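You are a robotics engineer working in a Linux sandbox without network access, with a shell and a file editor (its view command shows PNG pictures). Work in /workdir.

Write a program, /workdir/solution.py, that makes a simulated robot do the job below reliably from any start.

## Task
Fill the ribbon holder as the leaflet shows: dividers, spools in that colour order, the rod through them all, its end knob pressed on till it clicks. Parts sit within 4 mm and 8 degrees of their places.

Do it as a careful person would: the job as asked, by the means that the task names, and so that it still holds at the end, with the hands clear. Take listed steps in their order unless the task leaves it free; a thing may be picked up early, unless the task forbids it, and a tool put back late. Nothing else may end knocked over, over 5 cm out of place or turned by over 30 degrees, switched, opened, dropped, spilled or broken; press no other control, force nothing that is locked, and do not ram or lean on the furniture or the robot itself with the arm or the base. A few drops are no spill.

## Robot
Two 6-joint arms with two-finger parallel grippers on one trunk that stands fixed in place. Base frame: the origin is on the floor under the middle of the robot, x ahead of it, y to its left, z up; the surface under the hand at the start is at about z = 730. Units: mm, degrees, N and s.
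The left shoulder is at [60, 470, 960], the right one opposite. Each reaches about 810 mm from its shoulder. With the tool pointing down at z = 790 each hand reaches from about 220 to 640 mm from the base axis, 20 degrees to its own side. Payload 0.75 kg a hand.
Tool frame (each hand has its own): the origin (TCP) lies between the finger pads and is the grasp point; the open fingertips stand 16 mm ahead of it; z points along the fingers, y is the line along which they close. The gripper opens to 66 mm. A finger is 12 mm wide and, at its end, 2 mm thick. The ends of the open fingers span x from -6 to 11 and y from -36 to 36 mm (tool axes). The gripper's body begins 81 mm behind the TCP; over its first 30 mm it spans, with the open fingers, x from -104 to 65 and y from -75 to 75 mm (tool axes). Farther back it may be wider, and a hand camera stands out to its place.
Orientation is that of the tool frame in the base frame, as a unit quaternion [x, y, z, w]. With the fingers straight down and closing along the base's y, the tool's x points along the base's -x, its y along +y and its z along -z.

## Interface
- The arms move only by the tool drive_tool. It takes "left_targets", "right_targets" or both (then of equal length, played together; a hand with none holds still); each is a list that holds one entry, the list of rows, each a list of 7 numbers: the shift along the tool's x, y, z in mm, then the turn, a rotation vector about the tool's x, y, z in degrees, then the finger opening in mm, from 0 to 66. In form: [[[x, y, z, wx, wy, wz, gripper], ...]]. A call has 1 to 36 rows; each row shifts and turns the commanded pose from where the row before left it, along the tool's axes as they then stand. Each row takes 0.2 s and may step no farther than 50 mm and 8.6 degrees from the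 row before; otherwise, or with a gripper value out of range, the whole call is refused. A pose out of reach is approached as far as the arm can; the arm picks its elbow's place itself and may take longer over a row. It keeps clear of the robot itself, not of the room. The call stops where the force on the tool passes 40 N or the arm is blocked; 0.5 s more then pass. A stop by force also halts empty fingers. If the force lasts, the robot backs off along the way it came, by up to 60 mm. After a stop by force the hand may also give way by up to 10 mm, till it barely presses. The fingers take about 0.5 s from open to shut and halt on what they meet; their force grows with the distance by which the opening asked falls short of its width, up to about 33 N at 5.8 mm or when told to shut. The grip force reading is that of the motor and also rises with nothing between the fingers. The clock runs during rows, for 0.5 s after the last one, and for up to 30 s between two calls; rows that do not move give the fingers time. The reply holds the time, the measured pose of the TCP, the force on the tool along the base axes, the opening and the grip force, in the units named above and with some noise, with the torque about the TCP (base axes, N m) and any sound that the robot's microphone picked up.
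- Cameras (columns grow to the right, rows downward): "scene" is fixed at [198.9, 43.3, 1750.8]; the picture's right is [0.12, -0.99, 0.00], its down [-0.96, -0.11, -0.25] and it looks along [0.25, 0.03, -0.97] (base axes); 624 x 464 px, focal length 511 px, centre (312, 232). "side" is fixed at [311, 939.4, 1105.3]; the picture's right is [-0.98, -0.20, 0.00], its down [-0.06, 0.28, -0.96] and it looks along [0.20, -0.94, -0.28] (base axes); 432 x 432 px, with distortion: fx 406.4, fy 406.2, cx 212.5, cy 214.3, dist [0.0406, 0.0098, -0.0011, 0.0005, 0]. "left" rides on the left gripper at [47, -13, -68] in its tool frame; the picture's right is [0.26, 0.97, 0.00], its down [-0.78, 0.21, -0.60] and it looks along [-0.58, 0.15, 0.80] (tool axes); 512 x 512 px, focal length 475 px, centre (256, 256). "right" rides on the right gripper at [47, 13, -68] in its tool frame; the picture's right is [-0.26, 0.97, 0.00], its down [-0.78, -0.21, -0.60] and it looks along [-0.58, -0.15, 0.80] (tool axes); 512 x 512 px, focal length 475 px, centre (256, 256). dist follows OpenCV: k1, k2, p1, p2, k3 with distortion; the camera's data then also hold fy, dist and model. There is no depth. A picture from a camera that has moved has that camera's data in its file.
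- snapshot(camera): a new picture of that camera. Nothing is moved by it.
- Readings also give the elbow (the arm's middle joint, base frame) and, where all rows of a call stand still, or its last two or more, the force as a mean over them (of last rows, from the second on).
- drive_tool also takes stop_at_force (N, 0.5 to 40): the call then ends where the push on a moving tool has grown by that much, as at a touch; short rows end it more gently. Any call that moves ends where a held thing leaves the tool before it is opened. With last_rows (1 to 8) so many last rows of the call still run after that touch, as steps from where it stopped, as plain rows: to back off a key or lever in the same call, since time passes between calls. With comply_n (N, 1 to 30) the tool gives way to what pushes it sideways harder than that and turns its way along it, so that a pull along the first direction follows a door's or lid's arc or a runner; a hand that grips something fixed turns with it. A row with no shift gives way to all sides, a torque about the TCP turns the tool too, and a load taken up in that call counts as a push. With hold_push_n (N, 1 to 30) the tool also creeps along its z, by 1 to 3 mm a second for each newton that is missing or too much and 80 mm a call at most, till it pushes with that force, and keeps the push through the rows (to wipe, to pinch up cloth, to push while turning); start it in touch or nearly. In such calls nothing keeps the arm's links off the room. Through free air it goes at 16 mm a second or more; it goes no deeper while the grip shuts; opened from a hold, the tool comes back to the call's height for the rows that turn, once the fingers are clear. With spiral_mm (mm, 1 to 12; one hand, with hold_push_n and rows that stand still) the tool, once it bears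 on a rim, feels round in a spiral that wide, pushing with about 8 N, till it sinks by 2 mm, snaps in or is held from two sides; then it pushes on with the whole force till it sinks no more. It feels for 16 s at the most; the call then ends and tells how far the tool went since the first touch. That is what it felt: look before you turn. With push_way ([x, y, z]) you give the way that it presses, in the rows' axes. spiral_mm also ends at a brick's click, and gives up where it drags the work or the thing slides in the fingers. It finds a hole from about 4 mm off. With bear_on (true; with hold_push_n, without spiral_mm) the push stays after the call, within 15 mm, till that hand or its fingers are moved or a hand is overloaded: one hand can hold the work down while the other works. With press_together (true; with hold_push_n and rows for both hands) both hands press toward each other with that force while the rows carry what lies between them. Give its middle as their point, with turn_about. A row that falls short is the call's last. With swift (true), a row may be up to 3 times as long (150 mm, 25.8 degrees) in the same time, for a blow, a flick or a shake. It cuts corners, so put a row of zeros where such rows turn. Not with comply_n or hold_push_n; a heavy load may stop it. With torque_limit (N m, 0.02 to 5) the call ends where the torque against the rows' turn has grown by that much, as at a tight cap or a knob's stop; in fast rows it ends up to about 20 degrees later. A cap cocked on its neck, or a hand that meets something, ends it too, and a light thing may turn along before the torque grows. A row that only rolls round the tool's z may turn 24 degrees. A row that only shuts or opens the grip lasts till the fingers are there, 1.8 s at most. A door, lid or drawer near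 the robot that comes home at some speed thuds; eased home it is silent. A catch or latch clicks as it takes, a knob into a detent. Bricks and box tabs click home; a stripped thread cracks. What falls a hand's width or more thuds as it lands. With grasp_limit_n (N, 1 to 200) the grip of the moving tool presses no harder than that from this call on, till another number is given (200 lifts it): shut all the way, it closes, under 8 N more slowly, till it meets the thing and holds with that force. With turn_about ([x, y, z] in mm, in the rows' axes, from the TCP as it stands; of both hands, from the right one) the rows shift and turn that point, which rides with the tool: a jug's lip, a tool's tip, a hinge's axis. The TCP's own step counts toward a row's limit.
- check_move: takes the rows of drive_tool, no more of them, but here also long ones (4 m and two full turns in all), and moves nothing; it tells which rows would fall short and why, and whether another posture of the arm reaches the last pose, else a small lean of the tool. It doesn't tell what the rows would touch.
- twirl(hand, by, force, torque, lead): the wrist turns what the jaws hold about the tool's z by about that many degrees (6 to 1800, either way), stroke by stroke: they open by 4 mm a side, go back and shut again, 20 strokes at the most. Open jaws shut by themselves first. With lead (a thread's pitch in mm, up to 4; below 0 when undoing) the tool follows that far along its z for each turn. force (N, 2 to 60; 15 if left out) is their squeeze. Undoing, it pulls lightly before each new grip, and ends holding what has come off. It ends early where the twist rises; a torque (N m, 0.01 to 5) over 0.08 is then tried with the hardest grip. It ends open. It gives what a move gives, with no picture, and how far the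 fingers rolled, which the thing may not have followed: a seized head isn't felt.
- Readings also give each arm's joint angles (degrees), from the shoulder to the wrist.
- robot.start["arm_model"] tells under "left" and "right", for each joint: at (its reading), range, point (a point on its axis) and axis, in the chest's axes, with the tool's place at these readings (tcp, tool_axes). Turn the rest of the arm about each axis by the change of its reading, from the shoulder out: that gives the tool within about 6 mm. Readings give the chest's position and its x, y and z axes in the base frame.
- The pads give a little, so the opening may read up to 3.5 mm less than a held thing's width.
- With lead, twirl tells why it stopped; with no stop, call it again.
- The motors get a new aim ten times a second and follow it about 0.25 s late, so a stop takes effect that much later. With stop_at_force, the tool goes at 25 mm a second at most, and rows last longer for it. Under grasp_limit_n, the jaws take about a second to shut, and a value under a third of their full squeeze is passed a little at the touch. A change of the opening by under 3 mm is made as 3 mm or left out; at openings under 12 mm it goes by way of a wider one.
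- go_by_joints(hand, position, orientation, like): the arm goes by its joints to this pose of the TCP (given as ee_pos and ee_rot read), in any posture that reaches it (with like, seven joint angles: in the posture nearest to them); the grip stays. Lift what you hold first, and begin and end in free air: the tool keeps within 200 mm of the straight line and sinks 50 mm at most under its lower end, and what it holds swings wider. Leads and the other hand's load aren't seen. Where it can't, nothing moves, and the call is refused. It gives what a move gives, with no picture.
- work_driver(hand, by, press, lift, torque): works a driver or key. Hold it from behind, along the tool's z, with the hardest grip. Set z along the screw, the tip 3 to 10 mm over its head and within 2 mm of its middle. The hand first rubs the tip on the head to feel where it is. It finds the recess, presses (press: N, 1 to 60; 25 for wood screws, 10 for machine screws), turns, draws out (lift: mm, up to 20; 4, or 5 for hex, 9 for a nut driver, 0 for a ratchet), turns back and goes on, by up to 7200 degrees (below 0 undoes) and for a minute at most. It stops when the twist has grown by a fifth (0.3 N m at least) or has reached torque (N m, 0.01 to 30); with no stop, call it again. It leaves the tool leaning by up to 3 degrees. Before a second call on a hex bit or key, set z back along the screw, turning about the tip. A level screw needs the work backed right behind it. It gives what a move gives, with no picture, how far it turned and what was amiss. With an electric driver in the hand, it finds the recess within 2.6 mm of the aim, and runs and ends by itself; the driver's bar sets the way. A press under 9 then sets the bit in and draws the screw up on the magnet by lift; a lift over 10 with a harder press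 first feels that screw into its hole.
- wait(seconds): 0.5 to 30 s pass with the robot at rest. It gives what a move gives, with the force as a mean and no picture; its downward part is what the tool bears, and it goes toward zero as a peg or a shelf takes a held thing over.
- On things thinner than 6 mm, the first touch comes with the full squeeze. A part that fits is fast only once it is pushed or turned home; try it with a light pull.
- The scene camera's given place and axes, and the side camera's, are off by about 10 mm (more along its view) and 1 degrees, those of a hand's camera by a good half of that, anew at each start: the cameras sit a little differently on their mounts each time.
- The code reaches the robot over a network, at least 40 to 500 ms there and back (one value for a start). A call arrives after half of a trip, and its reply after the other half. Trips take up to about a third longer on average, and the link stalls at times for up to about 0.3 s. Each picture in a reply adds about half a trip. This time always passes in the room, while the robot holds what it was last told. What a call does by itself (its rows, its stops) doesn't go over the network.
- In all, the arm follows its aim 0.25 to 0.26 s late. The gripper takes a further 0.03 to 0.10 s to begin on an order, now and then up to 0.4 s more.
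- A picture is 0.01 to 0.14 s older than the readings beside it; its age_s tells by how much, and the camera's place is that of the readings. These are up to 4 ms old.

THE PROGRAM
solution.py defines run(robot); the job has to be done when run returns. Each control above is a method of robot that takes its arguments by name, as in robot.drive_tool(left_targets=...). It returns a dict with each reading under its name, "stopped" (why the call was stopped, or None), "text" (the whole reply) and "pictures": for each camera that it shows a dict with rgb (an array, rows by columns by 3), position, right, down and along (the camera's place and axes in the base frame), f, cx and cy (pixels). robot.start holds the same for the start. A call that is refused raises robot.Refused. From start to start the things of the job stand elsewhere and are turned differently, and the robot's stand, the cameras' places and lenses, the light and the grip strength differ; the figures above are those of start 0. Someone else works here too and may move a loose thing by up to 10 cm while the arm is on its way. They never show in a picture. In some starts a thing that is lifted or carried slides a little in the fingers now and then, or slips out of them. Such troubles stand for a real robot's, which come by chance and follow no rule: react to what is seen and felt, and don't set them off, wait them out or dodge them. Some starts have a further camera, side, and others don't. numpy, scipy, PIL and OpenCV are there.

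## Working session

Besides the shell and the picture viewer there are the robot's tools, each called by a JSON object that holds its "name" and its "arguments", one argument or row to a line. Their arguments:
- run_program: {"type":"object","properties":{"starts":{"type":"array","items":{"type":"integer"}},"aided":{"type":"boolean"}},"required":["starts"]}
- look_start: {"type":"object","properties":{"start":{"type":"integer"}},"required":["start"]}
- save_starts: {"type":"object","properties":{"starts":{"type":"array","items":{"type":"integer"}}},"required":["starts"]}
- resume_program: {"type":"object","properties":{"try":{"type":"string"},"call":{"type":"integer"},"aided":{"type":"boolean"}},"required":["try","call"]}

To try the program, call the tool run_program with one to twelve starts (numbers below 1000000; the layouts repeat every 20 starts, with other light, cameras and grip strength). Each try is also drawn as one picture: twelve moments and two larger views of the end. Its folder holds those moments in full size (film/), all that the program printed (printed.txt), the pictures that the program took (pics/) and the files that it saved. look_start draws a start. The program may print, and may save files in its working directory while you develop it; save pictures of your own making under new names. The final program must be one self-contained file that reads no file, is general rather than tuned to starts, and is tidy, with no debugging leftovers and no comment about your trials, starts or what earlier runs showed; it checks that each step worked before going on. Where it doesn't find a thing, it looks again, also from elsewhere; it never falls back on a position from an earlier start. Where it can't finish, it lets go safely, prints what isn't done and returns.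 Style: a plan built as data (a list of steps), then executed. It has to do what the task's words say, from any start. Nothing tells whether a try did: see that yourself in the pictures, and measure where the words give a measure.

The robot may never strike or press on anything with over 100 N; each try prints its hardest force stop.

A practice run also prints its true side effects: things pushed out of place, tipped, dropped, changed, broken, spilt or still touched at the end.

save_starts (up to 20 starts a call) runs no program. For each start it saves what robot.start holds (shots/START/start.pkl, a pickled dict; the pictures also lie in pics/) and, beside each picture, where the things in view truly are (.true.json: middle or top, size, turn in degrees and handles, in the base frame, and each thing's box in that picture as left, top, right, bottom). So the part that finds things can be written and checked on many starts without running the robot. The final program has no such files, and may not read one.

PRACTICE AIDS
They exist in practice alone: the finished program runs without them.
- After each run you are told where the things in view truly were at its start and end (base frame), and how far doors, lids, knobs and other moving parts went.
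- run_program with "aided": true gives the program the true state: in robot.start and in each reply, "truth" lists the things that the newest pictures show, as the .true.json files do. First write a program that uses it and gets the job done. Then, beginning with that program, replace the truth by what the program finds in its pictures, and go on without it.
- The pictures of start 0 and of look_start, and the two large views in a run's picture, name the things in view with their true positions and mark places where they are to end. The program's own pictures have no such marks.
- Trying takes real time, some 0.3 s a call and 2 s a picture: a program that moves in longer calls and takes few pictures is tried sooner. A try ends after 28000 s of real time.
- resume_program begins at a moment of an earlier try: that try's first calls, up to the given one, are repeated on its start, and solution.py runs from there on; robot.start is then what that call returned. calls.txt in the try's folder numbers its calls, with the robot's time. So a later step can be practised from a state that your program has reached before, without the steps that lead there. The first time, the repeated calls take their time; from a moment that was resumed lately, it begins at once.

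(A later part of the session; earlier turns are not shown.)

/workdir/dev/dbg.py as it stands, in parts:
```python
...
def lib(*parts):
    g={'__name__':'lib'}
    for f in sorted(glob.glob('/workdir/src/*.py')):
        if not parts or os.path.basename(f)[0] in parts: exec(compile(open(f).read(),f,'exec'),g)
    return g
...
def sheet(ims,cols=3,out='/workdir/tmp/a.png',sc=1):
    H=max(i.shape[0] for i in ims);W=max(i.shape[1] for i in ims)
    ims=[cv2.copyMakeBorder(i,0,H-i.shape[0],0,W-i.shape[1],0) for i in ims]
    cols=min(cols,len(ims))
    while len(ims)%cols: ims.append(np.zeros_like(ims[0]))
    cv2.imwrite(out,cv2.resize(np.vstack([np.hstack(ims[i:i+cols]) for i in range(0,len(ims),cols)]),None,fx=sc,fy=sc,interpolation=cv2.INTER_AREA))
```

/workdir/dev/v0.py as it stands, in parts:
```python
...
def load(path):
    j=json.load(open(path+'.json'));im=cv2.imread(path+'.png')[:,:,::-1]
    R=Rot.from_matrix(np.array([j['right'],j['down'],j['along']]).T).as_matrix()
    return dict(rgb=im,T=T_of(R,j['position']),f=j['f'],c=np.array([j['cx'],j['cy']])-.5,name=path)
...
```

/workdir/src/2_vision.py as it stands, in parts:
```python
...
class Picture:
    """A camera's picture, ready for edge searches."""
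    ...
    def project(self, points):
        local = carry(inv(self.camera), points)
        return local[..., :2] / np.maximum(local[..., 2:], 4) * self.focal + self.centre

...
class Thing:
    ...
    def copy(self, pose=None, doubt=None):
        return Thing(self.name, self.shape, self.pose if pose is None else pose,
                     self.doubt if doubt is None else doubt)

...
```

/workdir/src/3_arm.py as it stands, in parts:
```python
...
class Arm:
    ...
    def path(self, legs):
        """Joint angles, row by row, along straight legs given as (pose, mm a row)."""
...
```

{"name": "run_program", "arguments": {
  "starts": [0,1,3,4,5,6,8,10,11,12,13,17],
  "aided": true
}}

```text
start 0: the program ran to its end; ended at 29 s after 15 calls; force stops 0; side effects: none; picture: runs/006_start0/film.png
truly, at the start (base frame, mm): ribbon spool middle [380.0, -25.0, 765.0], turned 0.0 degrees; ribbon spool middle [380.0, -181.0, 765.0], turned 0.0 degrees; ribbon spool middle [380.0, -129.0, 765.0], turned 0.0 degrees; ribbon spool middle [380.0, 27.0, 765.0], turned 0.0 degrees; ribbon spool middle [380.0, -77.0, 765.0], turned 0.0 degrees; divider middle [530.0, -68.0, 759.0], turned -90.0 degrees; divider middle [530.0, -108.0, 759.0], turned -90.0 degrees; divider middle [530.0, -148.0, 759.0], turned -90.0 degrees; divider middle [530.0, -188.0, 759.0], turned -90.0 degrees; spool rod middle [360.0, 324.0, 757.0], turned -179.0 degrees; end knob middle [346.0, 133.0, 748.0], turned 7.0 degrees; ribbon work board middle [450.0, 122.0, 744.0], turned -90.0 degrees; ribbon holder middle [490.0, 122.0, 767.0], turned -90.0 degrees
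truly, at the end (base frame, mm): ribbon spool middle [380.0, -25.0, 765.0], turned 0.0 degrees; ribbon spool middle [380.0, -181.0, 765.0], turned 0.0 degrees; ribbon spool middle [380.0, -129.0, 765.0], turned 0.0 degrees; ribbon spool middle [380.0, 27.0, 765.0], turned 0.0 degrees; ribbon spool middle [380.0, -77.0, 765.0], turned 0.0 degrees; divider middle [530.0, -68.0, 759.0], turned -90.0 degrees; divider middle [530.0, -108.0, 759.0], turned -90.0 degrees; divider middle [530.0, -148.0, 759.0], turned -90.0 degrees; divider middle [530.0, -188.0, 759.0], turned -90.0 degrees; spool rod middle [360.0, 324.0, 757.0], turned -179.0 degrees; end knob middle [346.0, 133.0, 748.0], turned 7.0 degrees; leaf pane middle [446.0, 608.0, 739.0], turned 0.0 degrees; leaf pane middle [444.0, 692.0, 739.0], turned -94.0 degrees; leaf pane middle [552.0, 596.0, 739.0], turned 144.0 degrees; leaf pane middle [545.0, 674.0, 739.0], turned 38.0 degrees
left [ 0.4  0.5 -0.2  0.  -0.1  0.1]
left [ 0.3  0.1 -0.5 -0.  -0.6 -0.2]
right [-0.2 -0.6 -1.6 -0.3 -0.2 -0.1]
right [ 1.6  0.3 -0.2 -0.1 -0.1  0. ]

start 1: the program ran to its end; ended at 32 s after 15 calls; force stops 0; side effects: none; picture: runs/006_start1/film.png
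truly, at the start (base frame, mm): ribbon spool middle [330.0, 25.0, 765.0], turned 0.0 degrees; ribbon spool middle [330.0, -131.0, 765.0], turned 0.0 degrees; ribbon spool middle [330.0, -79.0, 765.0], turned 0.0 degrees; ribbon spool middle [330.0, 77.0, 765.0], turned 0.0 degrees; ribbon spool middle [330.0, -27.0, 765.0], turned 0.0 degrees; divider middle [480.0, -18.0, 759.0], turned -90.0 degrees; divider middle [480.0, -58.0, 759.0], turned -90.0 degrees; divider middle [480.0, -98.0, 759.0], turned -90.0 degrees; divider middle [480.0, -138.0, 759.0], turned -90.0 degrees; spool rod middle [310.0, 374.0, 757.0], turned -179.0 degrees; end knob middle [325.0, 231.0, 748.0], turned 84.0 degrees; ribbon holder middle [440.0, 172.0, 767.0], turned -90.0 degrees; ribbon work board middle [400.0, 172.0, 744.0], turned -90.0 degrees; ribbon holder leaflet middle [722.0, 95.0, 863.0], turned -88.0 degrees
truly, at the end (base frame, mm): ribbon spool middle [330.0, 25.0, 765.0], turned 0.0 degrees; ribbon spool middle [330.0, -131.0, 765.0], turned 0.0 degrees; ribbon spool middle [330.0, -79.0, 765.0], turned 0.0 degrees; ribbon spool middle [330.0, 77.0, 765.0], turned 0.0 degrees; ribbon spool middle [330.0, -27.0, 765.0], turned 0.0 degrees; divider middle [480.0, -18.0, 759.0], turned -90.0 degrees; divider middle [480.0, -58.0, 759.0], turned -90.0 degrees; divider middle [480.0, -98.0, 759.0], turned -90.0 degrees; divider middle [480.0, -138.0, 759.0], turned -90.0 degrees; spool rod middle [310.0, 374.0, 757.0], turned -179.0 degrees; end knob middle [325.0, 231.0, 748.0], turned 84.0 degrees; leaf pane middle [396.0, 658.0, 739.0], turned 0.0 degrees; leaf pane middle [394.0, 742.0, 739.0], turned -94.0 degrees; leaf pane middle [502.0, 646.0, 739.0], turned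 144.0 degrees; leaf pane middle [495.0, 724.0, 739.0], turned 38.0 degrees; ribbon holder middle [440.0, 172.0, 767.0], turned -90.0 degrees
left [ 0.9 -0.6  2.  -0.2 -0.1 -0. ]
left [ 1.2  0.5 -0.9  0.3 -0.5  0. ]
right [ 0.9  0.2  1.6  0.1 -0.1 -0.3]
right [ 1.7  0.7  1.   0.1 -0.1  0. ]

start 3: the program ran to its end; ended at 29 s after 15 calls; force stops 0; side effects: none; picture: runs/006_start3/film.png
truly, at the start (base frame, mm): ribbon spool middle [330.0, -125.0, 765.0], turned 0.0 degrees; ribbon spool middle [330.0, -281.0, 765.0], turned 0.0 degrees; ribbon spool middle [330.0, -229.0, 765.0], turned 0.0 degrees; ribbon spool middle [330.0, -73.0, 765.0], turned 0.0 degrees; ribbon spool middle [330.0, -177.0, 765.0], turned 0.0 degrees; divider middle [480.0, -168.0, 759.0], turned -90.0 degrees; divider middle [480.0, -208.0, 759.0], turned -90.0 degrees; divider middle [480.0, -248.0, 759.0], turned -90.0 degrees; divider middle [480.0, -288.0, 759.0], turned -90.0 degrees; spool rod middle [310.0, 224.0, 757.0], turned -179.0 degrees; end knob middle [354.0, -19.0, 748.0], turned -73.0 degrees; ribbon holder middle [440.0, 22.0, 767.0], turned -90.0 degrees; ribbon work board middle [400.0, 22.0, 744.0], turned -90.0 degrees; ribbon holder leaflet middle [738.0, 3.0, 863.0], turned -103.0 degrees
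truly, at the end (base frame, mm): ribbon spool middle [330.0, -125.0, 765.0], turned 0.0 degrees; ribbon spool middle [330.0, -281.0, 765.0], turned 0.0 degrees; ribbon spool middle [330.0, -229.0, 765.0], turned 0.0 degrees; ribbon spool middle [330.0, -73.0, 765.0], turned 0.0 degrees; ribbon spool middle [330.0, -177.0, 765.0], turned 0.0 degrees; divider middle [480.0, -168.0, 759.0], turned -90.0 degrees; divider middle [480.0, -208.0, 759.0], turned -90.0 degrees; divider middle [480.0, -248.0, 759.0], turned -90.0 degrees; divider middle [480.0, -288.0, 759.0], turned -90.0 degrees; spool rod middle [310.0, 224.0, 757.0], turned -179.0 degrees; end knob middle [354.0, -19.0, 748.0], turned -73.0 degrees; leaf pane middle [396.0, 508.0, 739.0], turned 0.0 degrees; leaf pane middle [502.0, 496.0, 739.0], turned 144.0 degrees; leaf pane middle [621.0, 512.0, 740.0], turned 86.0 degrees
left [-0.6 -0.7  2.  -0.4 -0.6 -0.2]
left [ 1.9 -0.8  1.   0.1 -0.3  0.2]
right [ 0.1 -3.2 -3.2 -0.7 -0.1 -0. ]
right [ 2.3 -3.5 -4.8 -1.  -0.8  0.2]

start 4: the program ran to its end; ended at 30 s after 15 calls; force stops 0; side effects: none; picture: runs/006_start4/film.png
truly, at the start (base frame, mm): ribbon spool middle [430.0, -25.0, 765.0], turned 0.0 degrees; ribbon spool middle [430.0, -181.0, 765.0], turned 0.0 degrees; ribbon spool middle [430.0, -129.0, 765.0], turned 0.0 degrees; ribbon spool middle [430.0, 27.0, 765.0], turned 0.0 degrees; ribbon spool middle [430.0, -77.0, 765.0], turned 0.0 degrees; divider middle [580.0, -68.0, 759.0], turned -90.0 degrees; divider middle [580.0, -108.0, 759.0], turned -90.0 degrees; divider middle [580.0, -148.0, 759.0], turned -90.0 degrees; divider middle [580.0, -188.0, 759.0], turned -90.0 degrees; spool rod middle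 [410.0, 324.0, 757.0], turned -179.0 degrees; end knob middle [432.0, 172.0, 748.0], turned -152.0 degrees; ribbon work board middle [500.0, 122.0, 744.0], turned -90.0 degrees; ribbon holder middle [540.0, 122.0, 767.0], turned -90.0 degrees
truly, at the end (base frame, mm): ribbon spool middle [430.0, -25.0, 765.0], turned 0.0 degrees; ribbon spool middle [430.0, -181.0, 765.0], turned 0.0 degrees; ribbon spool middle [430.0, -129.0, 765.0], turned 0.0 degrees; ribbon spool middle [430.0, 27.0, 765.0], turned 0.0 degrees; ribbon spool middle [430.0, -77.0, 765.0], turned 0.0 degrees; divider middle [580.0, -68.0, 759.0], turned -90.0 degrees; divider middle [580.0, -108.0, 759.0], turned -90.0 degrees; divider middle [580.0, -148.0, 759.0], turned -90.0 degrees; divider middle [580.0, -188.0, 759.0], turned -90.0 degrees; spool rod middle [410.0, 324.0, 757.0], turned -179.0 degrees; end knob middle [432.0, 172.0, 748.0], turned -152.0 degrees; leaf pane middle [496.0, 608.0, 739.0], turned 0.0 degrees; leaf pane middle [494.0, 692.0, 739.0], turned -94.0 degrees; leaf pane middle [602.0, 596.0, 739.0], turned 144.0 degrees; leaf pane middle [595.0, 674.0, 739.0], turned 38.0 degrees
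left [-2.2 -1.5 -0.7 -0.3  0.4  0.1]
left [ 1.8 -0.6  0.9 -0.3 -0.2  0. ]
right [ 2.7  0.8 -0.1 -0.3 -0.1 -0.2]
right [ 2.  -1.2 -1.5  0.  -0.4  0.1]

start 5: the program ran to its end; ended at 31 s after 15 calls; force stops 0; side effects: none; picture: runs/006_start5/film.png
truly, at the start (base frame, mm): ribbon spool middle [330.0, -25.0, 765.0], turned 0.0 degrees; ribbon spool middle [330.0, -181.0, 765.0], turned 0.0 degrees; ribbon spool middle [330.0, -129.0, 765.0], turned 0.0 degrees; ribbon spool middle [330.0, 27.0, 765.0], turned 0.0 degrees; ribbon spool middle [330.0, -77.0, 765.0], turned 0.0 degrees; divider middle [480.0, -68.0, 759.0], turned -90.0 degrees; divider middle [480.0, -108.0, 759.0], turned -90.0 degrees; divider middle [480.0, -148.0, 759.0], turned -90.0 degrees; divider middle [480.0, -188.0, 759.0], turned -90.0 degrees; spool rod middle [310.0, 324.0, 757.0], turned -179.0 degrees; end knob middle [384.0, 14.0, 749.0], turned 180.0 degrees; ribbon holder middle [440.0, 122.0, 767.0], turned -90.0 degrees; ribbon work board middle [400.0, 122.0, 744.0], turned -90.0 degrees; ribbon holder leaflet middle [705.0, 8.0, 863.0], turned -93.0 degrees
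truly, at the end (base frame, mm): ribbon spool middle [330.0, -25.0, 765.0], turned 0.0 degrees; ribbon spool middle [330.0, -181.0, 765.0], turned 0.0 degrees; ribbon spool middle [330.0, -129.0, 765.0], turned 0.0 degrees; ribbon spool middle [330.0, 27.0, 765.0], turned 0.0 degrees; ribbon spool middle [330.0, -77.0, 765.0], turned 0.0 degrees; divider middle [480.0, -68.0, 759.0], turned -90.0 degrees; divider middle [480.0, -108.0, 759.0], turned -90.0 degrees; divider middle [480.0, -148.0, 759.0], turned -90.0 degrees; divider middle [480.0, -188.0, 759.0], turned -90.0 degrees; spool rod middle [310.0, 324.0, 757.0], turned -179.0 degrees; end knob middle [384.0, 14.0, 749.0], turned 180.0 degrees; leaf pane middle [396.0, 608.0, 739.0], turned 0.0 degrees; leaf pane middle [393.0, 692.0, 739.0], turned -94.0 degrees; leaf pane middle [501.0, 597.0, 739.0], turned 144.0 degrees; leaf pane middle [494.0, 674.0, 739.0], turned 38.0 degrees; leaf pane middle [621.0, 612.0, 740.0], turned 86.0 degrees
left [-0.5  1.6  0.1 -0.2 -0.1  0. ]
left [ 1.4  1.3 -1.1  0.4 -0.3 -0. ]
right [ 1.8 -0.9 -1.7 -0.3 -0.4  0. ]
right [ 1.6 -0.9 -0.9 -0.4 -0.5 -0.1]

start 6: the program ran to its end; ended at 30 s after 15 calls; force stops 0; side effects: none; picture: runs/006_start6/film.png
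truly, at the start (base frame, mm): ribbon spool middle [380.0, -75.0, 765.0], turned 0.0 degrees; ribbon spool middle [380.0, -231.0, 765.0], turned 0.0 degrees; ribbon spool middle [380.0, -179.0, 765.0], turned 0.0 degrees; ribbon spool middle [380.0, -23.0, 765.0], turned 0.0 degrees; ribbon spool middle [380.0, -127.0, 765.0], turned 0.0 degrees; divider middle [530.0, -118.0, 759.0], turned -90.0 degrees; divider middle [530.0, -158.0, 759.0], turned -90.0 degrees; divider middle [530.0, -198.0, 759.0], turned -90.0 degrees; divider middle [530.0, -238.0, 759.0], turned -90.0 degrees; spool rod middle [360.0, 274.0, 757.0], turned -179.0 degrees; end knob middle [350.0, 47.0, 748.0], turned 52.0 degrees; ribbon work board middle [450.0, 72.0, 744.0], turned -90.0 degrees; ribbon holder middle [490.0, 72.0, 767.0], turned -90.0 degrees
truly, at the end (base frame, mm): ribbon spool middle [380.0, -75.0, 765.0], turned 0.0 degrees; ribbon spool middle [380.0, -231.0, 765.0], turned 0.0 degrees; ribbon spool middle [380.0, -179.0, 765.0], turned 0.0 degrees; ribbon spool middle [380.0, -23.0, 765.0], turned 0.0 degrees; ribbon spool middle [380.0, -127.0, 765.0], turned 0.0 degrees; divider middle [530.0, -118.0, 759.0], turned -90.0 degrees; divider middle [530.0, -158.0, 759.0], turned -90.0 degrees; divider middle [530.0, -198.0, 759.0], turned -90.0 degrees; divider middle [530.0, -238.0, 759.0], turned -90.0 degrees; spool rod middle [360.0, 274.0, 757.0], turned -179.0 degrees; end knob middle [350.0, 47.0, 748.0], turned 52.0 degrees; leaf pane middle [446.0, 558.0, 739.0], turned 0.0 degrees; leaf pane middle [444.0, 642.0, 739.0], turned -94.0 degrees; leaf pane middle [552.0, 546.0, 739.0], turned 144.0 degrees; leaf pane middle [545.0, 624.0, 739.0], turned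 38.0 degrees
truly, parts that move: card mailer right inner wall turns from 90 (shut) to 0 (open) degrees: 0 at the start, 0 to 0 on the way, 0 at the end
left [-0.1 -1.4  2.1 -0.5 -0.1 -0.1]
left [ 1.4 -0.3 -0.1 -0.1 -0.4  0.1]
right [-0.2 -2.2 -0.8 -0.4  0.1  0. ]
right [ 0.6 -2.1 -3.2 -0.4 -0.4  0.1]

start 8: the program ran to its end; ended at 36 s after 15 calls; force stops 0; side effects: none; picture: runs/006_start8/film.png
truly, at the start (base frame, mm): ribbon spool middle [330.0, -25.0, 765.0], turned 0.0 degrees; ribbon spool middle [330.0, -181.0, 765.0], turned 0.0 degrees; ribbon spool middle [330.0, -129.0, 765.0], turned 0.0 degrees; ribbon spool middle [330.0, 27.0, 765.0], turned 0.0 degrees; ribbon spool middle [330.0, -77.0, 765.0], turned 0.0 degrees; divider middle [480.0, -68.0, 759.0], turned -90.0 degrees; divider middle [480.0, -108.0, 759.0], turned -90.0 degrees; divider middle [480.0, -148.0, 759.0], turned -90.0 degrees; divider middle [480.0, -188.0, 759.0], turned -90.0 degrees; spool rod middle [310.0, 324.0, 757.0], turned -179.0 degrees; end knob middle [364.0, 163.0, 748.0], turned 170.0 degrees; ribbon holder middle [440.0, 122.0, 767.0], turned -90.0 degrees; ribbon work board middle [400.0, 122.0, 744.0], turned -90.0 degrees
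truly, at the end (base frame, mm): ribbon spool middle [330.0, -25.0, 765.0], turned 0.0 degrees; ribbon spool middle [330.0, -181.0, 765.0], turned 0.0 degrees; ribbon spool middle [330.0, -129.0, 765.0], turned 0.0 degrees; ribbon spool middle [330.0, 27.0, 765.0], turned 0.0 degrees; ribbon spool middle [330.0, -77.0, 765.0], turned 0.0 degrees; divider middle [480.0, -68.0, 759.0], turned -90.0 degrees; divider middle [480.0, -108.0, 759.0], turned -90.0 degrees; divider middle [480.0, -148.0, 759.0], turned -90.0 degrees; divider middle [480.0, -188.0, 759.0], turned -90.0 degrees; spool rod middle [310.0, 324.0, 757.0], turned -179.0 degrees; end knob middle [364.0, 163.0, 748.0], turned 170.0 degrees; leaf pane middle [396.0, 608.0, 739.0], turned 0.0 degrees; leaf pane middle [394.0, 692.0, 739.0], turned -94.0 degrees; leaf pane middle [502.0, 596.0, 739.0], turned 144.0 degrees; leaf pane middle [495.0, 674.0, 739.0], turned 38.0 degrees; leaf pane middle [621.0, 612.0, 740.0], turned 86.0 degrees
left [-0.2 -1.  -0.1  0.2 -0.2 -0.1]
left [ 2.   2.  -0.7  0.3 -0.5  0. ]
right [ 0.5  0.8  0.2 -0.  -0.4 -0. ]
right [ 1.8 -0.6  0.8 -0.  -0.2 -0. ]

start 10: the program ran to its end; ended at 32 s after 15 calls; force stops 0; side effects: none; picture: runs/006_start10/film.png
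truly, at the start (base frame, mm): ribbon spool middle [330.0, -175.0, 765.0], turned 0.0 degrees; ribbon spool middle [330.0, -331.0, 765.0], turned 0.0 degrees; ribbon spool middle [330.0, -279.0, 765.0], turned 0.0 degrees; ribbon spool middle [330.0, -123.0, 765.0], turned 0.0 degrees; ribbon spool middle [330.0, -227.0, 765.0], turned 0.0 degrees; divider middle [480.0, -218.0, 759.0], turned -90.0 degrees; divider middle [480.0, -258.0, 759.0], turned -90.0 degrees; divider middle [480.0, -298.0, 759.0], turned -90.0 degrees; divider middle [480.0, -338.0, 759.0], turned -90.0 degrees; spool rod middle [310.0, 174.0, 757.0], turned -179.0 degrees; end knob middle [348.0, -66.0, 748.0], turned 163.0 degrees; ribbon holder middle [440.0, -28.0, 767.0], turned -90.0 degrees; ribbon work board middle [400.0, -28.0, 744.0], turned -90.0 degrees; ribbon holder leaflet middle [717.0, 8.0, 863.0], turned -86.0 degrees
truly, at the end (base frame, mm): ribbon spool middle [330.0, -175.0, 765.0], turned 0.0 degrees; ribbon spool middle [330.0, -331.0, 765.0], turned 0.0 degrees; ribbon spool middle [330.0, -279.0, 765.0], turned 0.0 degrees; ribbon spool middle [330.0, -123.0, 765.0], turned 0.0 degrees; ribbon spool middle [330.0, -227.0, 765.0], turned 0.0 degrees; divider middle [480.0, -218.0, 759.0], turned -90.0 degrees; divider middle [480.0, -258.0, 759.0], turned -90.0 degrees; divider middle [480.0, -298.0, 759.0], turned -90.0 degrees; divider middle [480.0, -338.0, 759.0], turned -90.0 degrees; spool rod middle [310.0, 174.0, 757.0], turned -179.0 degrees; end knob middle [348.0, -66.0, 748.0], turned 163.0 degrees; leaf pane middle [396.0, 458.0, 739.0], turned 0.0 degrees; leaf pane middle [394.0, 542.0, 739.0], turned -94.0 degrees; leaf pane middle [495.0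, 524.0, 739.0], turned 38.0 degrees; leaf pane middle [502.0, 446.0, 739.0], turned 144.0 degrees; leaf frame middle [510.0, 708.0, 736.0], turned -90.0 degrees
left [-0.8 -0.8  2.3 -0.1 -0.4 -0. ]
left [ 0.8 -1.3  1.3 -0.  -0.5  0.1]
right [-0.9 -3.3 -2.1 -0.5  0.1 -0. ]
right [ 2.1 -3.6 -4.3 -0.9 -0.6  0. ]

start 11: the program ran to its end; ended at 30 s after 15 calls; force stops 0; side effects: none; picture: runs/006_start11/film.png
truly, at the start (base frame, mm): ribbon spool middle [380.0, -75.0, 765.0], turned 0.0 degrees; ribbon spool middle [380.0, -231.0, 765.0], turned 0.0 degrees; ribbon spool middle [380.0, -179.0, 765.0], turned 0.0 degrees; ribbon spool middle [380.0, -23.0, 765.0], turned 0.0 degrees; ribbon spool middle [380.0, -127.0, 765.0], turned 0.0 degrees; divider middle [530.0, -118.0, 759.0], turned -90.0 degrees; divider middle [530.0, -158.0, 759.0], turned -90.0 degrees; divider middle [530.0, -198.0, 759.0], turned -90.0 degrees; divider middle [530.0, -238.0, 759.0], turned -90.0 degrees; spool rod middle [360.0, 274.0, 757.0], turned -179.0 degrees; end knob middle [416.0, 110.0, 749.0], turned 37.0 degrees; ribbon work board middle [450.0, 72.0, 744.0], turned -90.0 degrees; ribbon holder middle [490.0, 72.0, 767.0], turned -90.0 degrees
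truly, at the end (base frame, mm): ribbon spool middle [380.0, -75.0, 765.0], turned 0.0 degrees; ribbon spool middle [380.0, -231.0, 765.0], turned 0.0 degrees; ribbon spool middle [380.0, -179.0, 765.0], turned 0.0 degrees; ribbon spool middle [380.0, -23.0, 765.0], turned 0.0 degrees; ribbon spool middle [380.0, -127.0, 765.0], turned 0.0 degrees; divider middle [530.0, -118.0, 759.0], turned -90.0 degrees; divider middle [530.0, -158.0, 759.0], turned -90.0 degrees; divider middle [530.0, -198.0, 759.0], turned -90.0 degrees; divider middle [530.0, -238.0, 759.0], turned -90.0 degrees; spool rod middle [360.0, 274.0, 757.0], turned -179.0 degrees; end knob middle [416.0, 110.0, 749.0], turned 37.0 degrees; leaf pane middle [446.0, 558.0, 739.0], turned 0.0 degrees; leaf pane middle [444.0, 642.0, 739.0], turned -94.0 degrees; leaf pane middle [552.0, 546.0, 739.0], turned 144.0 degrees; leaf pane middle [545.0, 624.0, 739.0], turned 38.0 degrees
truly, parts that move: card mailer right inner wall turns from 90 (shut) to 0 (open) degrees: 0 at the start, 0 to 0 on the way, 0 at the end
left [ 0.6 -0.4  1.7  0.1 -0.2  0. ]
left [ 1.9 -0.6  0.  -0.  -0.2  0.2]
right [ 1.2 -0.6 -0.7 -0.4 -0.3  0.3]
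right [ 2.1 -2.8 -2.1 -0.6 -0.4 -0.2]

start 12: the program ran to its end; ended at 31 s after 15 calls; force stops 0; side effects: none; picture: runs/006_start12/film.png
truly, at the start (base frame, mm): ribbon spool middle [380.0, 25.0, 765.0], turned 0.0 degrees; ribbon spool middle [380.0, -131.0, 765.0], turned 0.0 degrees; ribbon spool middle [380.0, -79.0, 765.0], turned 0.0 degrees; ribbon spool middle [380.0, 77.0, 765.0], turned 0.0 degrees; ribbon spool middle [380.0, -27.0, 765.0], turned 0.0 degrees; divider middle [530.0, -18.0, 759.0], turned -90.0 degrees; divider middle [530.0, -58.0, 759.0], turned -90.0 degrees; divider middle [530.0, -98.0, 759.0], turned -90.0 degrees; divider middle [530.0, -138.0, 759.0], turned -90.0 degrees; spool rod middle [360.0, 374.0, 757.0], turned -179.0 degrees; end knob middle [402.0, 276.0, 748.0], turned -127.0 degrees; ribbon work board middle [450.0, 172.0, 744.0], turned -90.0 degrees; ribbon holder middle [490.0, 172.0, 767.0], turned -90.0 degrees
truly, at the end (base frame, mm): ribbon spool middle [380.0, 25.0, 765.0], turned 0.0 degrees; ribbon spool middle [380.0, -131.0, 765.0], turned 0.0 degrees; ribbon spool middle [380.0, -79.0, 765.0], turned 0.0 degrees; ribbon spool middle [380.0, 77.0, 765.0], turned 0.0 degrees; ribbon spool middle [380.0, -27.0, 765.0], turned 0.0 degrees; divider middle [530.0, -18.0, 759.0], turned -90.0 degrees; divider middle [530.0, -58.0, 759.0], turned -90.0 degrees; divider middle [530.0, -98.0, 759.0], turned -90.0 degrees; divider middle [530.0, -138.0, 759.0], turned -90.0 degrees; spool rod middle [360.0, 374.0, 757.0], turned -179.0 degrees; end knob middle [402.0, 276.0, 748.0], turned -127.0 degrees; leaf pane middle [446.0, 658.0, 739.0], turned 0.0 degrees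; leaf pane middle [444.0, 742.0, 739.0], turned -94.0 degrees; leaf pane middle [552.0, 646.0, 739.0], turned 144.0 degrees; leaf pane middle [545.0, 724.0, 739.0], turned 38.0 degrees
left [ 0.4 -0.7  2.  -0.3 -0.  -0.1]
left [ 1.1  0.4  0.7  0.4 -0.4  0.2]
right [-0.2  0.4 -1.4 -0.3  0.  -0.2]
right [ 2.   0.4  0.8  0.1 -0.6  0.2]

start 13: the program ran to its end; ended at 30 s after 15 calls; force stops 0; side effects: none; picture: runs/006_start13/film.png
truly, at the start (base frame, mm): ribbon spool middle [330.0, 25.0, 765.0], turned 0.0 degrees; ribbon spool middle [330.0, -131.0, 765.0], turned 0.0 degrees; ribbon spool middle [330.0, -79.0, 765.0], turned 0.0 degrees; ribbon spool middle [330.0, 77.0, 765.0], turned 0.0 degrees; ribbon spool middle [330.0, -27.0, 765.0], turned 0.0 degrees; divider middle [480.0, -18.0, 759.0], turned -90.0 degrees; divider middle [480.0, -58.0, 759.0], turned -90.0 degrees; divider middle [480.0, -98.0, 759.0], turned -90.0 degrees; divider middle [480.0, -138.0, 759.0], turned -90.0 degrees; spool rod middle [310.0, 374.0, 757.0], turned -179.0 degrees; end knob middle [301.0, 180.0, 748.0], turned 78.0 degrees; ribbon holder middle [440.0, 172.0, 767.0], turned -90.0 degrees; ribbon work board middle [400.0, 172.0, 744.0], turned -90.0 degrees
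truly, at the end (base frame, mm): ribbon spool middle [330.0, 25.0, 765.0], turned 0.0 degrees; ribbon spool middle [330.0, -131.0, 765.0], turned 0.0 degrees; ribbon spool middle [330.0, -79.0, 765.0], turned 0.0 degrees; ribbon spool middle [330.0, 77.0, 765.0], turned 0.0 degrees; ribbon spool middle [330.0, -27.0, 765.0], turned 0.0 degrees; divider middle [480.0, -18.0, 759.0], turned -90.0 degrees; divider middle [480.0, -58.0, 759.0], turned -90.0 degrees; divider middle [480.0, -98.0, 759.0], turned -90.0 degrees; divider middle [480.0, -138.0, 759.0], turned -90.0 degrees; spool rod middle [310.0, 374.0, 757.0], turned -179.0 degrees; end knob middle [301.0, 180.0, 748.0], turned 78.0 degrees; leaf pane middle [396.0, 658.0, 739.0], turned 0.0 degrees; leaf pane middle [394.0, 742.0, 739.0], turned -94.0 degrees; leaf pane middle [502.0, 646.0, 739.0], turned 144.0 degrees; leaf pane middle [495.0, 724.0, 739.0], turned 38.0 degrees; ribbon holder middle [440.0, 172.0, 767.0], turned -90.0 degrees
left [ 0.8 -0.5  1.3 -0.2 -0.6 -0.1]
left [ 1.3 -0.2 -0.8  0.3 -0.5  0. ]
right [-1.  -1.3  2.4 -0.2 -0.3  0.1]
right [ 2.3  0.1  2.1  0.1 -0.1 -0.3]

start 17: the program ran to its end; ended at 32 s after 15 calls; force stops 0; side effects: none; picture: runs/006_start17/film.png
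truly, at the start (base frame, mm): ribbon spool middle [380.0, -25.0, 765.0], turned 0.0 degrees; ribbon spool middle [380.0, -181.0, 765.0], turned 0.0 degrees; ribbon spool middle [380.0, -129.0, 765.0], turned 0.0 degrees; ribbon spool middle [380.0, 27.0, 765.0], turned 0.0 degrees; ribbon spool middle [380.0, -77.0, 765.0], turned 0.0 degrees; divider middle [530.0, -68.0, 759.0], turned -90.0 degrees; divider middle [530.0, -108.0, 759.0], turned -90.0 degrees; divider middle [530.0, -148.0, 759.0], turned -90.0 degrees; divider middle [530.0, -188.0, 759.0], turned -90.0 degrees; spool rod middle [360.0, 324.0, 757.0], turned -179.0 degrees; end knob middle [428.0, 138.0, 749.0], turned 105.0 degrees; ribbon work board middle [450.0, 122.0, 744.0], turned -90.0 degrees; ribbon holder middle [490.0, 122.0, 767.0], turned -90.0 degrees
truly, at the end (base frame, mm): ribbon spool middle [380.0, -25.0, 765.0], turned 0.0 degrees; ribbon spool middle [380.0, -181.0, 765.0], turned 0.0 degrees; ribbon spool middle [380.0, -129.0, 765.0], turned 0.0 degrees; ribbon spool middle [380.0, 27.0, 765.0], turned 0.0 degrees; ribbon spool middle [380.0, -77.0, 765.0], turned 0.0 degrees; divider middle [530.0, -68.0, 759.0], turned -90.0 degrees; divider middle [530.0, -108.0, 759.0], turned -90.0 degrees; divider middle [530.0, -148.0, 759.0], turned -90.0 degrees; divider middle [530.0, -188.0, 759.0], turned -90.0 degrees; spool rod middle [360.0, 324.0, 757.0], turned -179.0 degrees; end knob middle [428.0, 138.0, 749.0], turned 105.0 degrees; leaf pane middle [446.0, 608.0, 739.0], turned 0.0 degrees; leaf pane middle [443.0, 692.0, 739.0], turned -94.0 degrees; leaf pane middle [551.0, 597.0, 739.0], turned 144.0 degrees; leaf pane middle [544.0, 674.0, 739.0], turned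 38.0 degrees
left [-1.1 -0.4 -1.5  0.   0.  -0.1]
left [ 1.3 -2.  -0.   0.1 -0.6 -0.2]
right [ 1.  -0.3  0.8  0.2 -0.1 -0.1]
right [-0.1  1.4  0.4  0.1 -0.4 -0.1]
```

```bash
cd /workdir; stat -c '%y %n' runs/006*/printed.txt runs/006*/film.png | cut -c12-20,36-
```

```text
00:06:19. runs/006_start0/printed.txt
00:06:21. runs/006_start1/printed.txt
00:06:35. runs/006_start10/printed.txt
00:06:03. runs/006_start11/printed.txt
00:06:19. runs/006_start12/printed.txt
00:06:34. runs/006_start13/printed.txt
00:06:36. runs/006_start17/printed.txt
00:06:03. runs/006_start3/printed.txt
00:06:03. runs/006_start4/printed.txt
00:06:19. runs/006_start5/printed.txt
00:06:04. runs/006_start6/printed.txt
00:06:37. runs/006_start8/printed.txt
00:00:00. runs/006_start0/film.png
00:00:00. runs/006_start1/film.png
00:00:00. runs/006_start10/film.png
00:00:00. runs/006_start11/film.png
00:00:00. runs/006_start12/film.png
00:00:00. runs/006_start13/film.png
00:00:00. runs/006_start17/film.png
00:00:00. runs/006_start3/film.png
00:00:00. runs/006_start4/film.png
00:00:00. runs/006_start5/film.png
00:00:00. runs/006_start6/film.png
00:00:00. runs/006_start8/film.png
```

```bash
cd /workdir && cat > tmp/t.py <<'E'
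import sys;sys.path.insert(0,'dev')
from dbg import *
g=lib('1','2','3');globals().update(g)
ims=[]
for d in sorted(glob.glob('runs/006*')):
    st,log=pickle.load(open(d+'/log.pkl','rb'))
    sh=[r['pictures']['scene'] for n,k,r in log if n=='snapshot' and k['camera']=='scene'][0]
    p=Picture(sh)
    hx,hy,_=[t for t in st['truth'] if t['name']=='ribbon work board'][0]['centre'];hx+=40
    xs,ys=np.meshgrid(np.arange(900,100,-2.),np.arange(800,-600,-2.),indexing='ij')
    px=p.project(np.stack([xs,ys,xs*0+739],-1))
    top=cv2.remap(p.rgb,np.float32(px),None,cv2.INTER_LINEAR)
    ims.append(top[:,:,::-1].copy())
    def col(x,y):
        u,v=p.project(np.array([hx+x,hy+y,739.])).round().astype(int);return p.rgb[v-1:v+2,u-1:u+2].mean((0,1))
    m=col(-52,0);w=col(60,200);print(d[-7:],p.focal,p.size,m,w,m/m[1],w/w[1],(m/w))
sheet(ims,3,sc=.75)
E
python3 tmp/t.py
```

```text
_start0 [510.8 510.8] [624 464] [94.89 88.33 66.44] [202.22 165.11 117.89] [1.07 1.   0.75] [1.22 1.   0.71] [0.47 0.53 0.56]
_start1 [637.4 637.4] [624 464] [175.78 160.44 121.67] [229.11 196.67 145.67] [1.1  1.   0.76] [1.16 1.   0.74] [0.77 0.82 0.84]
start10 [453.7 453.7] [624 464] [104.   101.67  79.89] [233.89 197.11 140.44] [1.02 1.   0.79] [1.19 1.   0.71] [0.44 0.52 0.57]
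start11 [560. 560.] [624 464] [90.   86.89 65.67] [193.   160.67 108.33] [1.04 1.   0.76] [1.2  1.   0.67] [0.47 0.54 0.61]
start12 [472.7 472.7] [624 464] [105.44  93.78  63.33] [214.78 175.   123.  ] [1.12 1.   0.68] [1.23 1.   0.7 ] [0.49 0.54 0.51]
start13 [637.4 637.4] [624 464] [180.11 156.11 116.22] [182.11 153.11 109.67] [1.15 1.   0.74] [1.19 1.   0.72] [0.99 1.02 1.06]
start17 [473.6 473.6] [624 464] [90.33 88.22 69.22] [189.89 162.22 117.11] [1.02 1.   0.78] [1.17 1.   0.72] [0.48 0.54 0.59]
_start3 [637.4 637.4] [624 464] [108.78 102.78  73.56] [212.44 180.22 127.11] [1.06 1.   0.72] [1.18 1.   0.71] [0.51 0.57 0.58]
_start4 [570.8 570.8] [624 464] [86.22 81.89 61.78] [210.67 174.56 124.33] [1.05 1.   0.75] [1.21 1.   0.71] [0.41 0.47 0.5 ]
_start5 [521.2 521.2] [624 464] [224.33 190.33 140.  ] [234.44 201.67 147.67] [1.18 1.   0.74] [1.16 1.   0.73] [0.96 0.94 0.95]
_start6 [465.3 465.3] [624 464] [112.78 104.89  72.22] [225.22 185.22 126.22] [1.08 1.   0.69] [1.22 1.   0.68] [0.5  0.57 0.57]
_start8 [453.6 453.6] [624 464] [185.89 166.33 133.22] [183.33 162.   127.67] [1.12 1.   0.8 ] [1.13 1.   0.79] [1.01 1.03 1.04]
```

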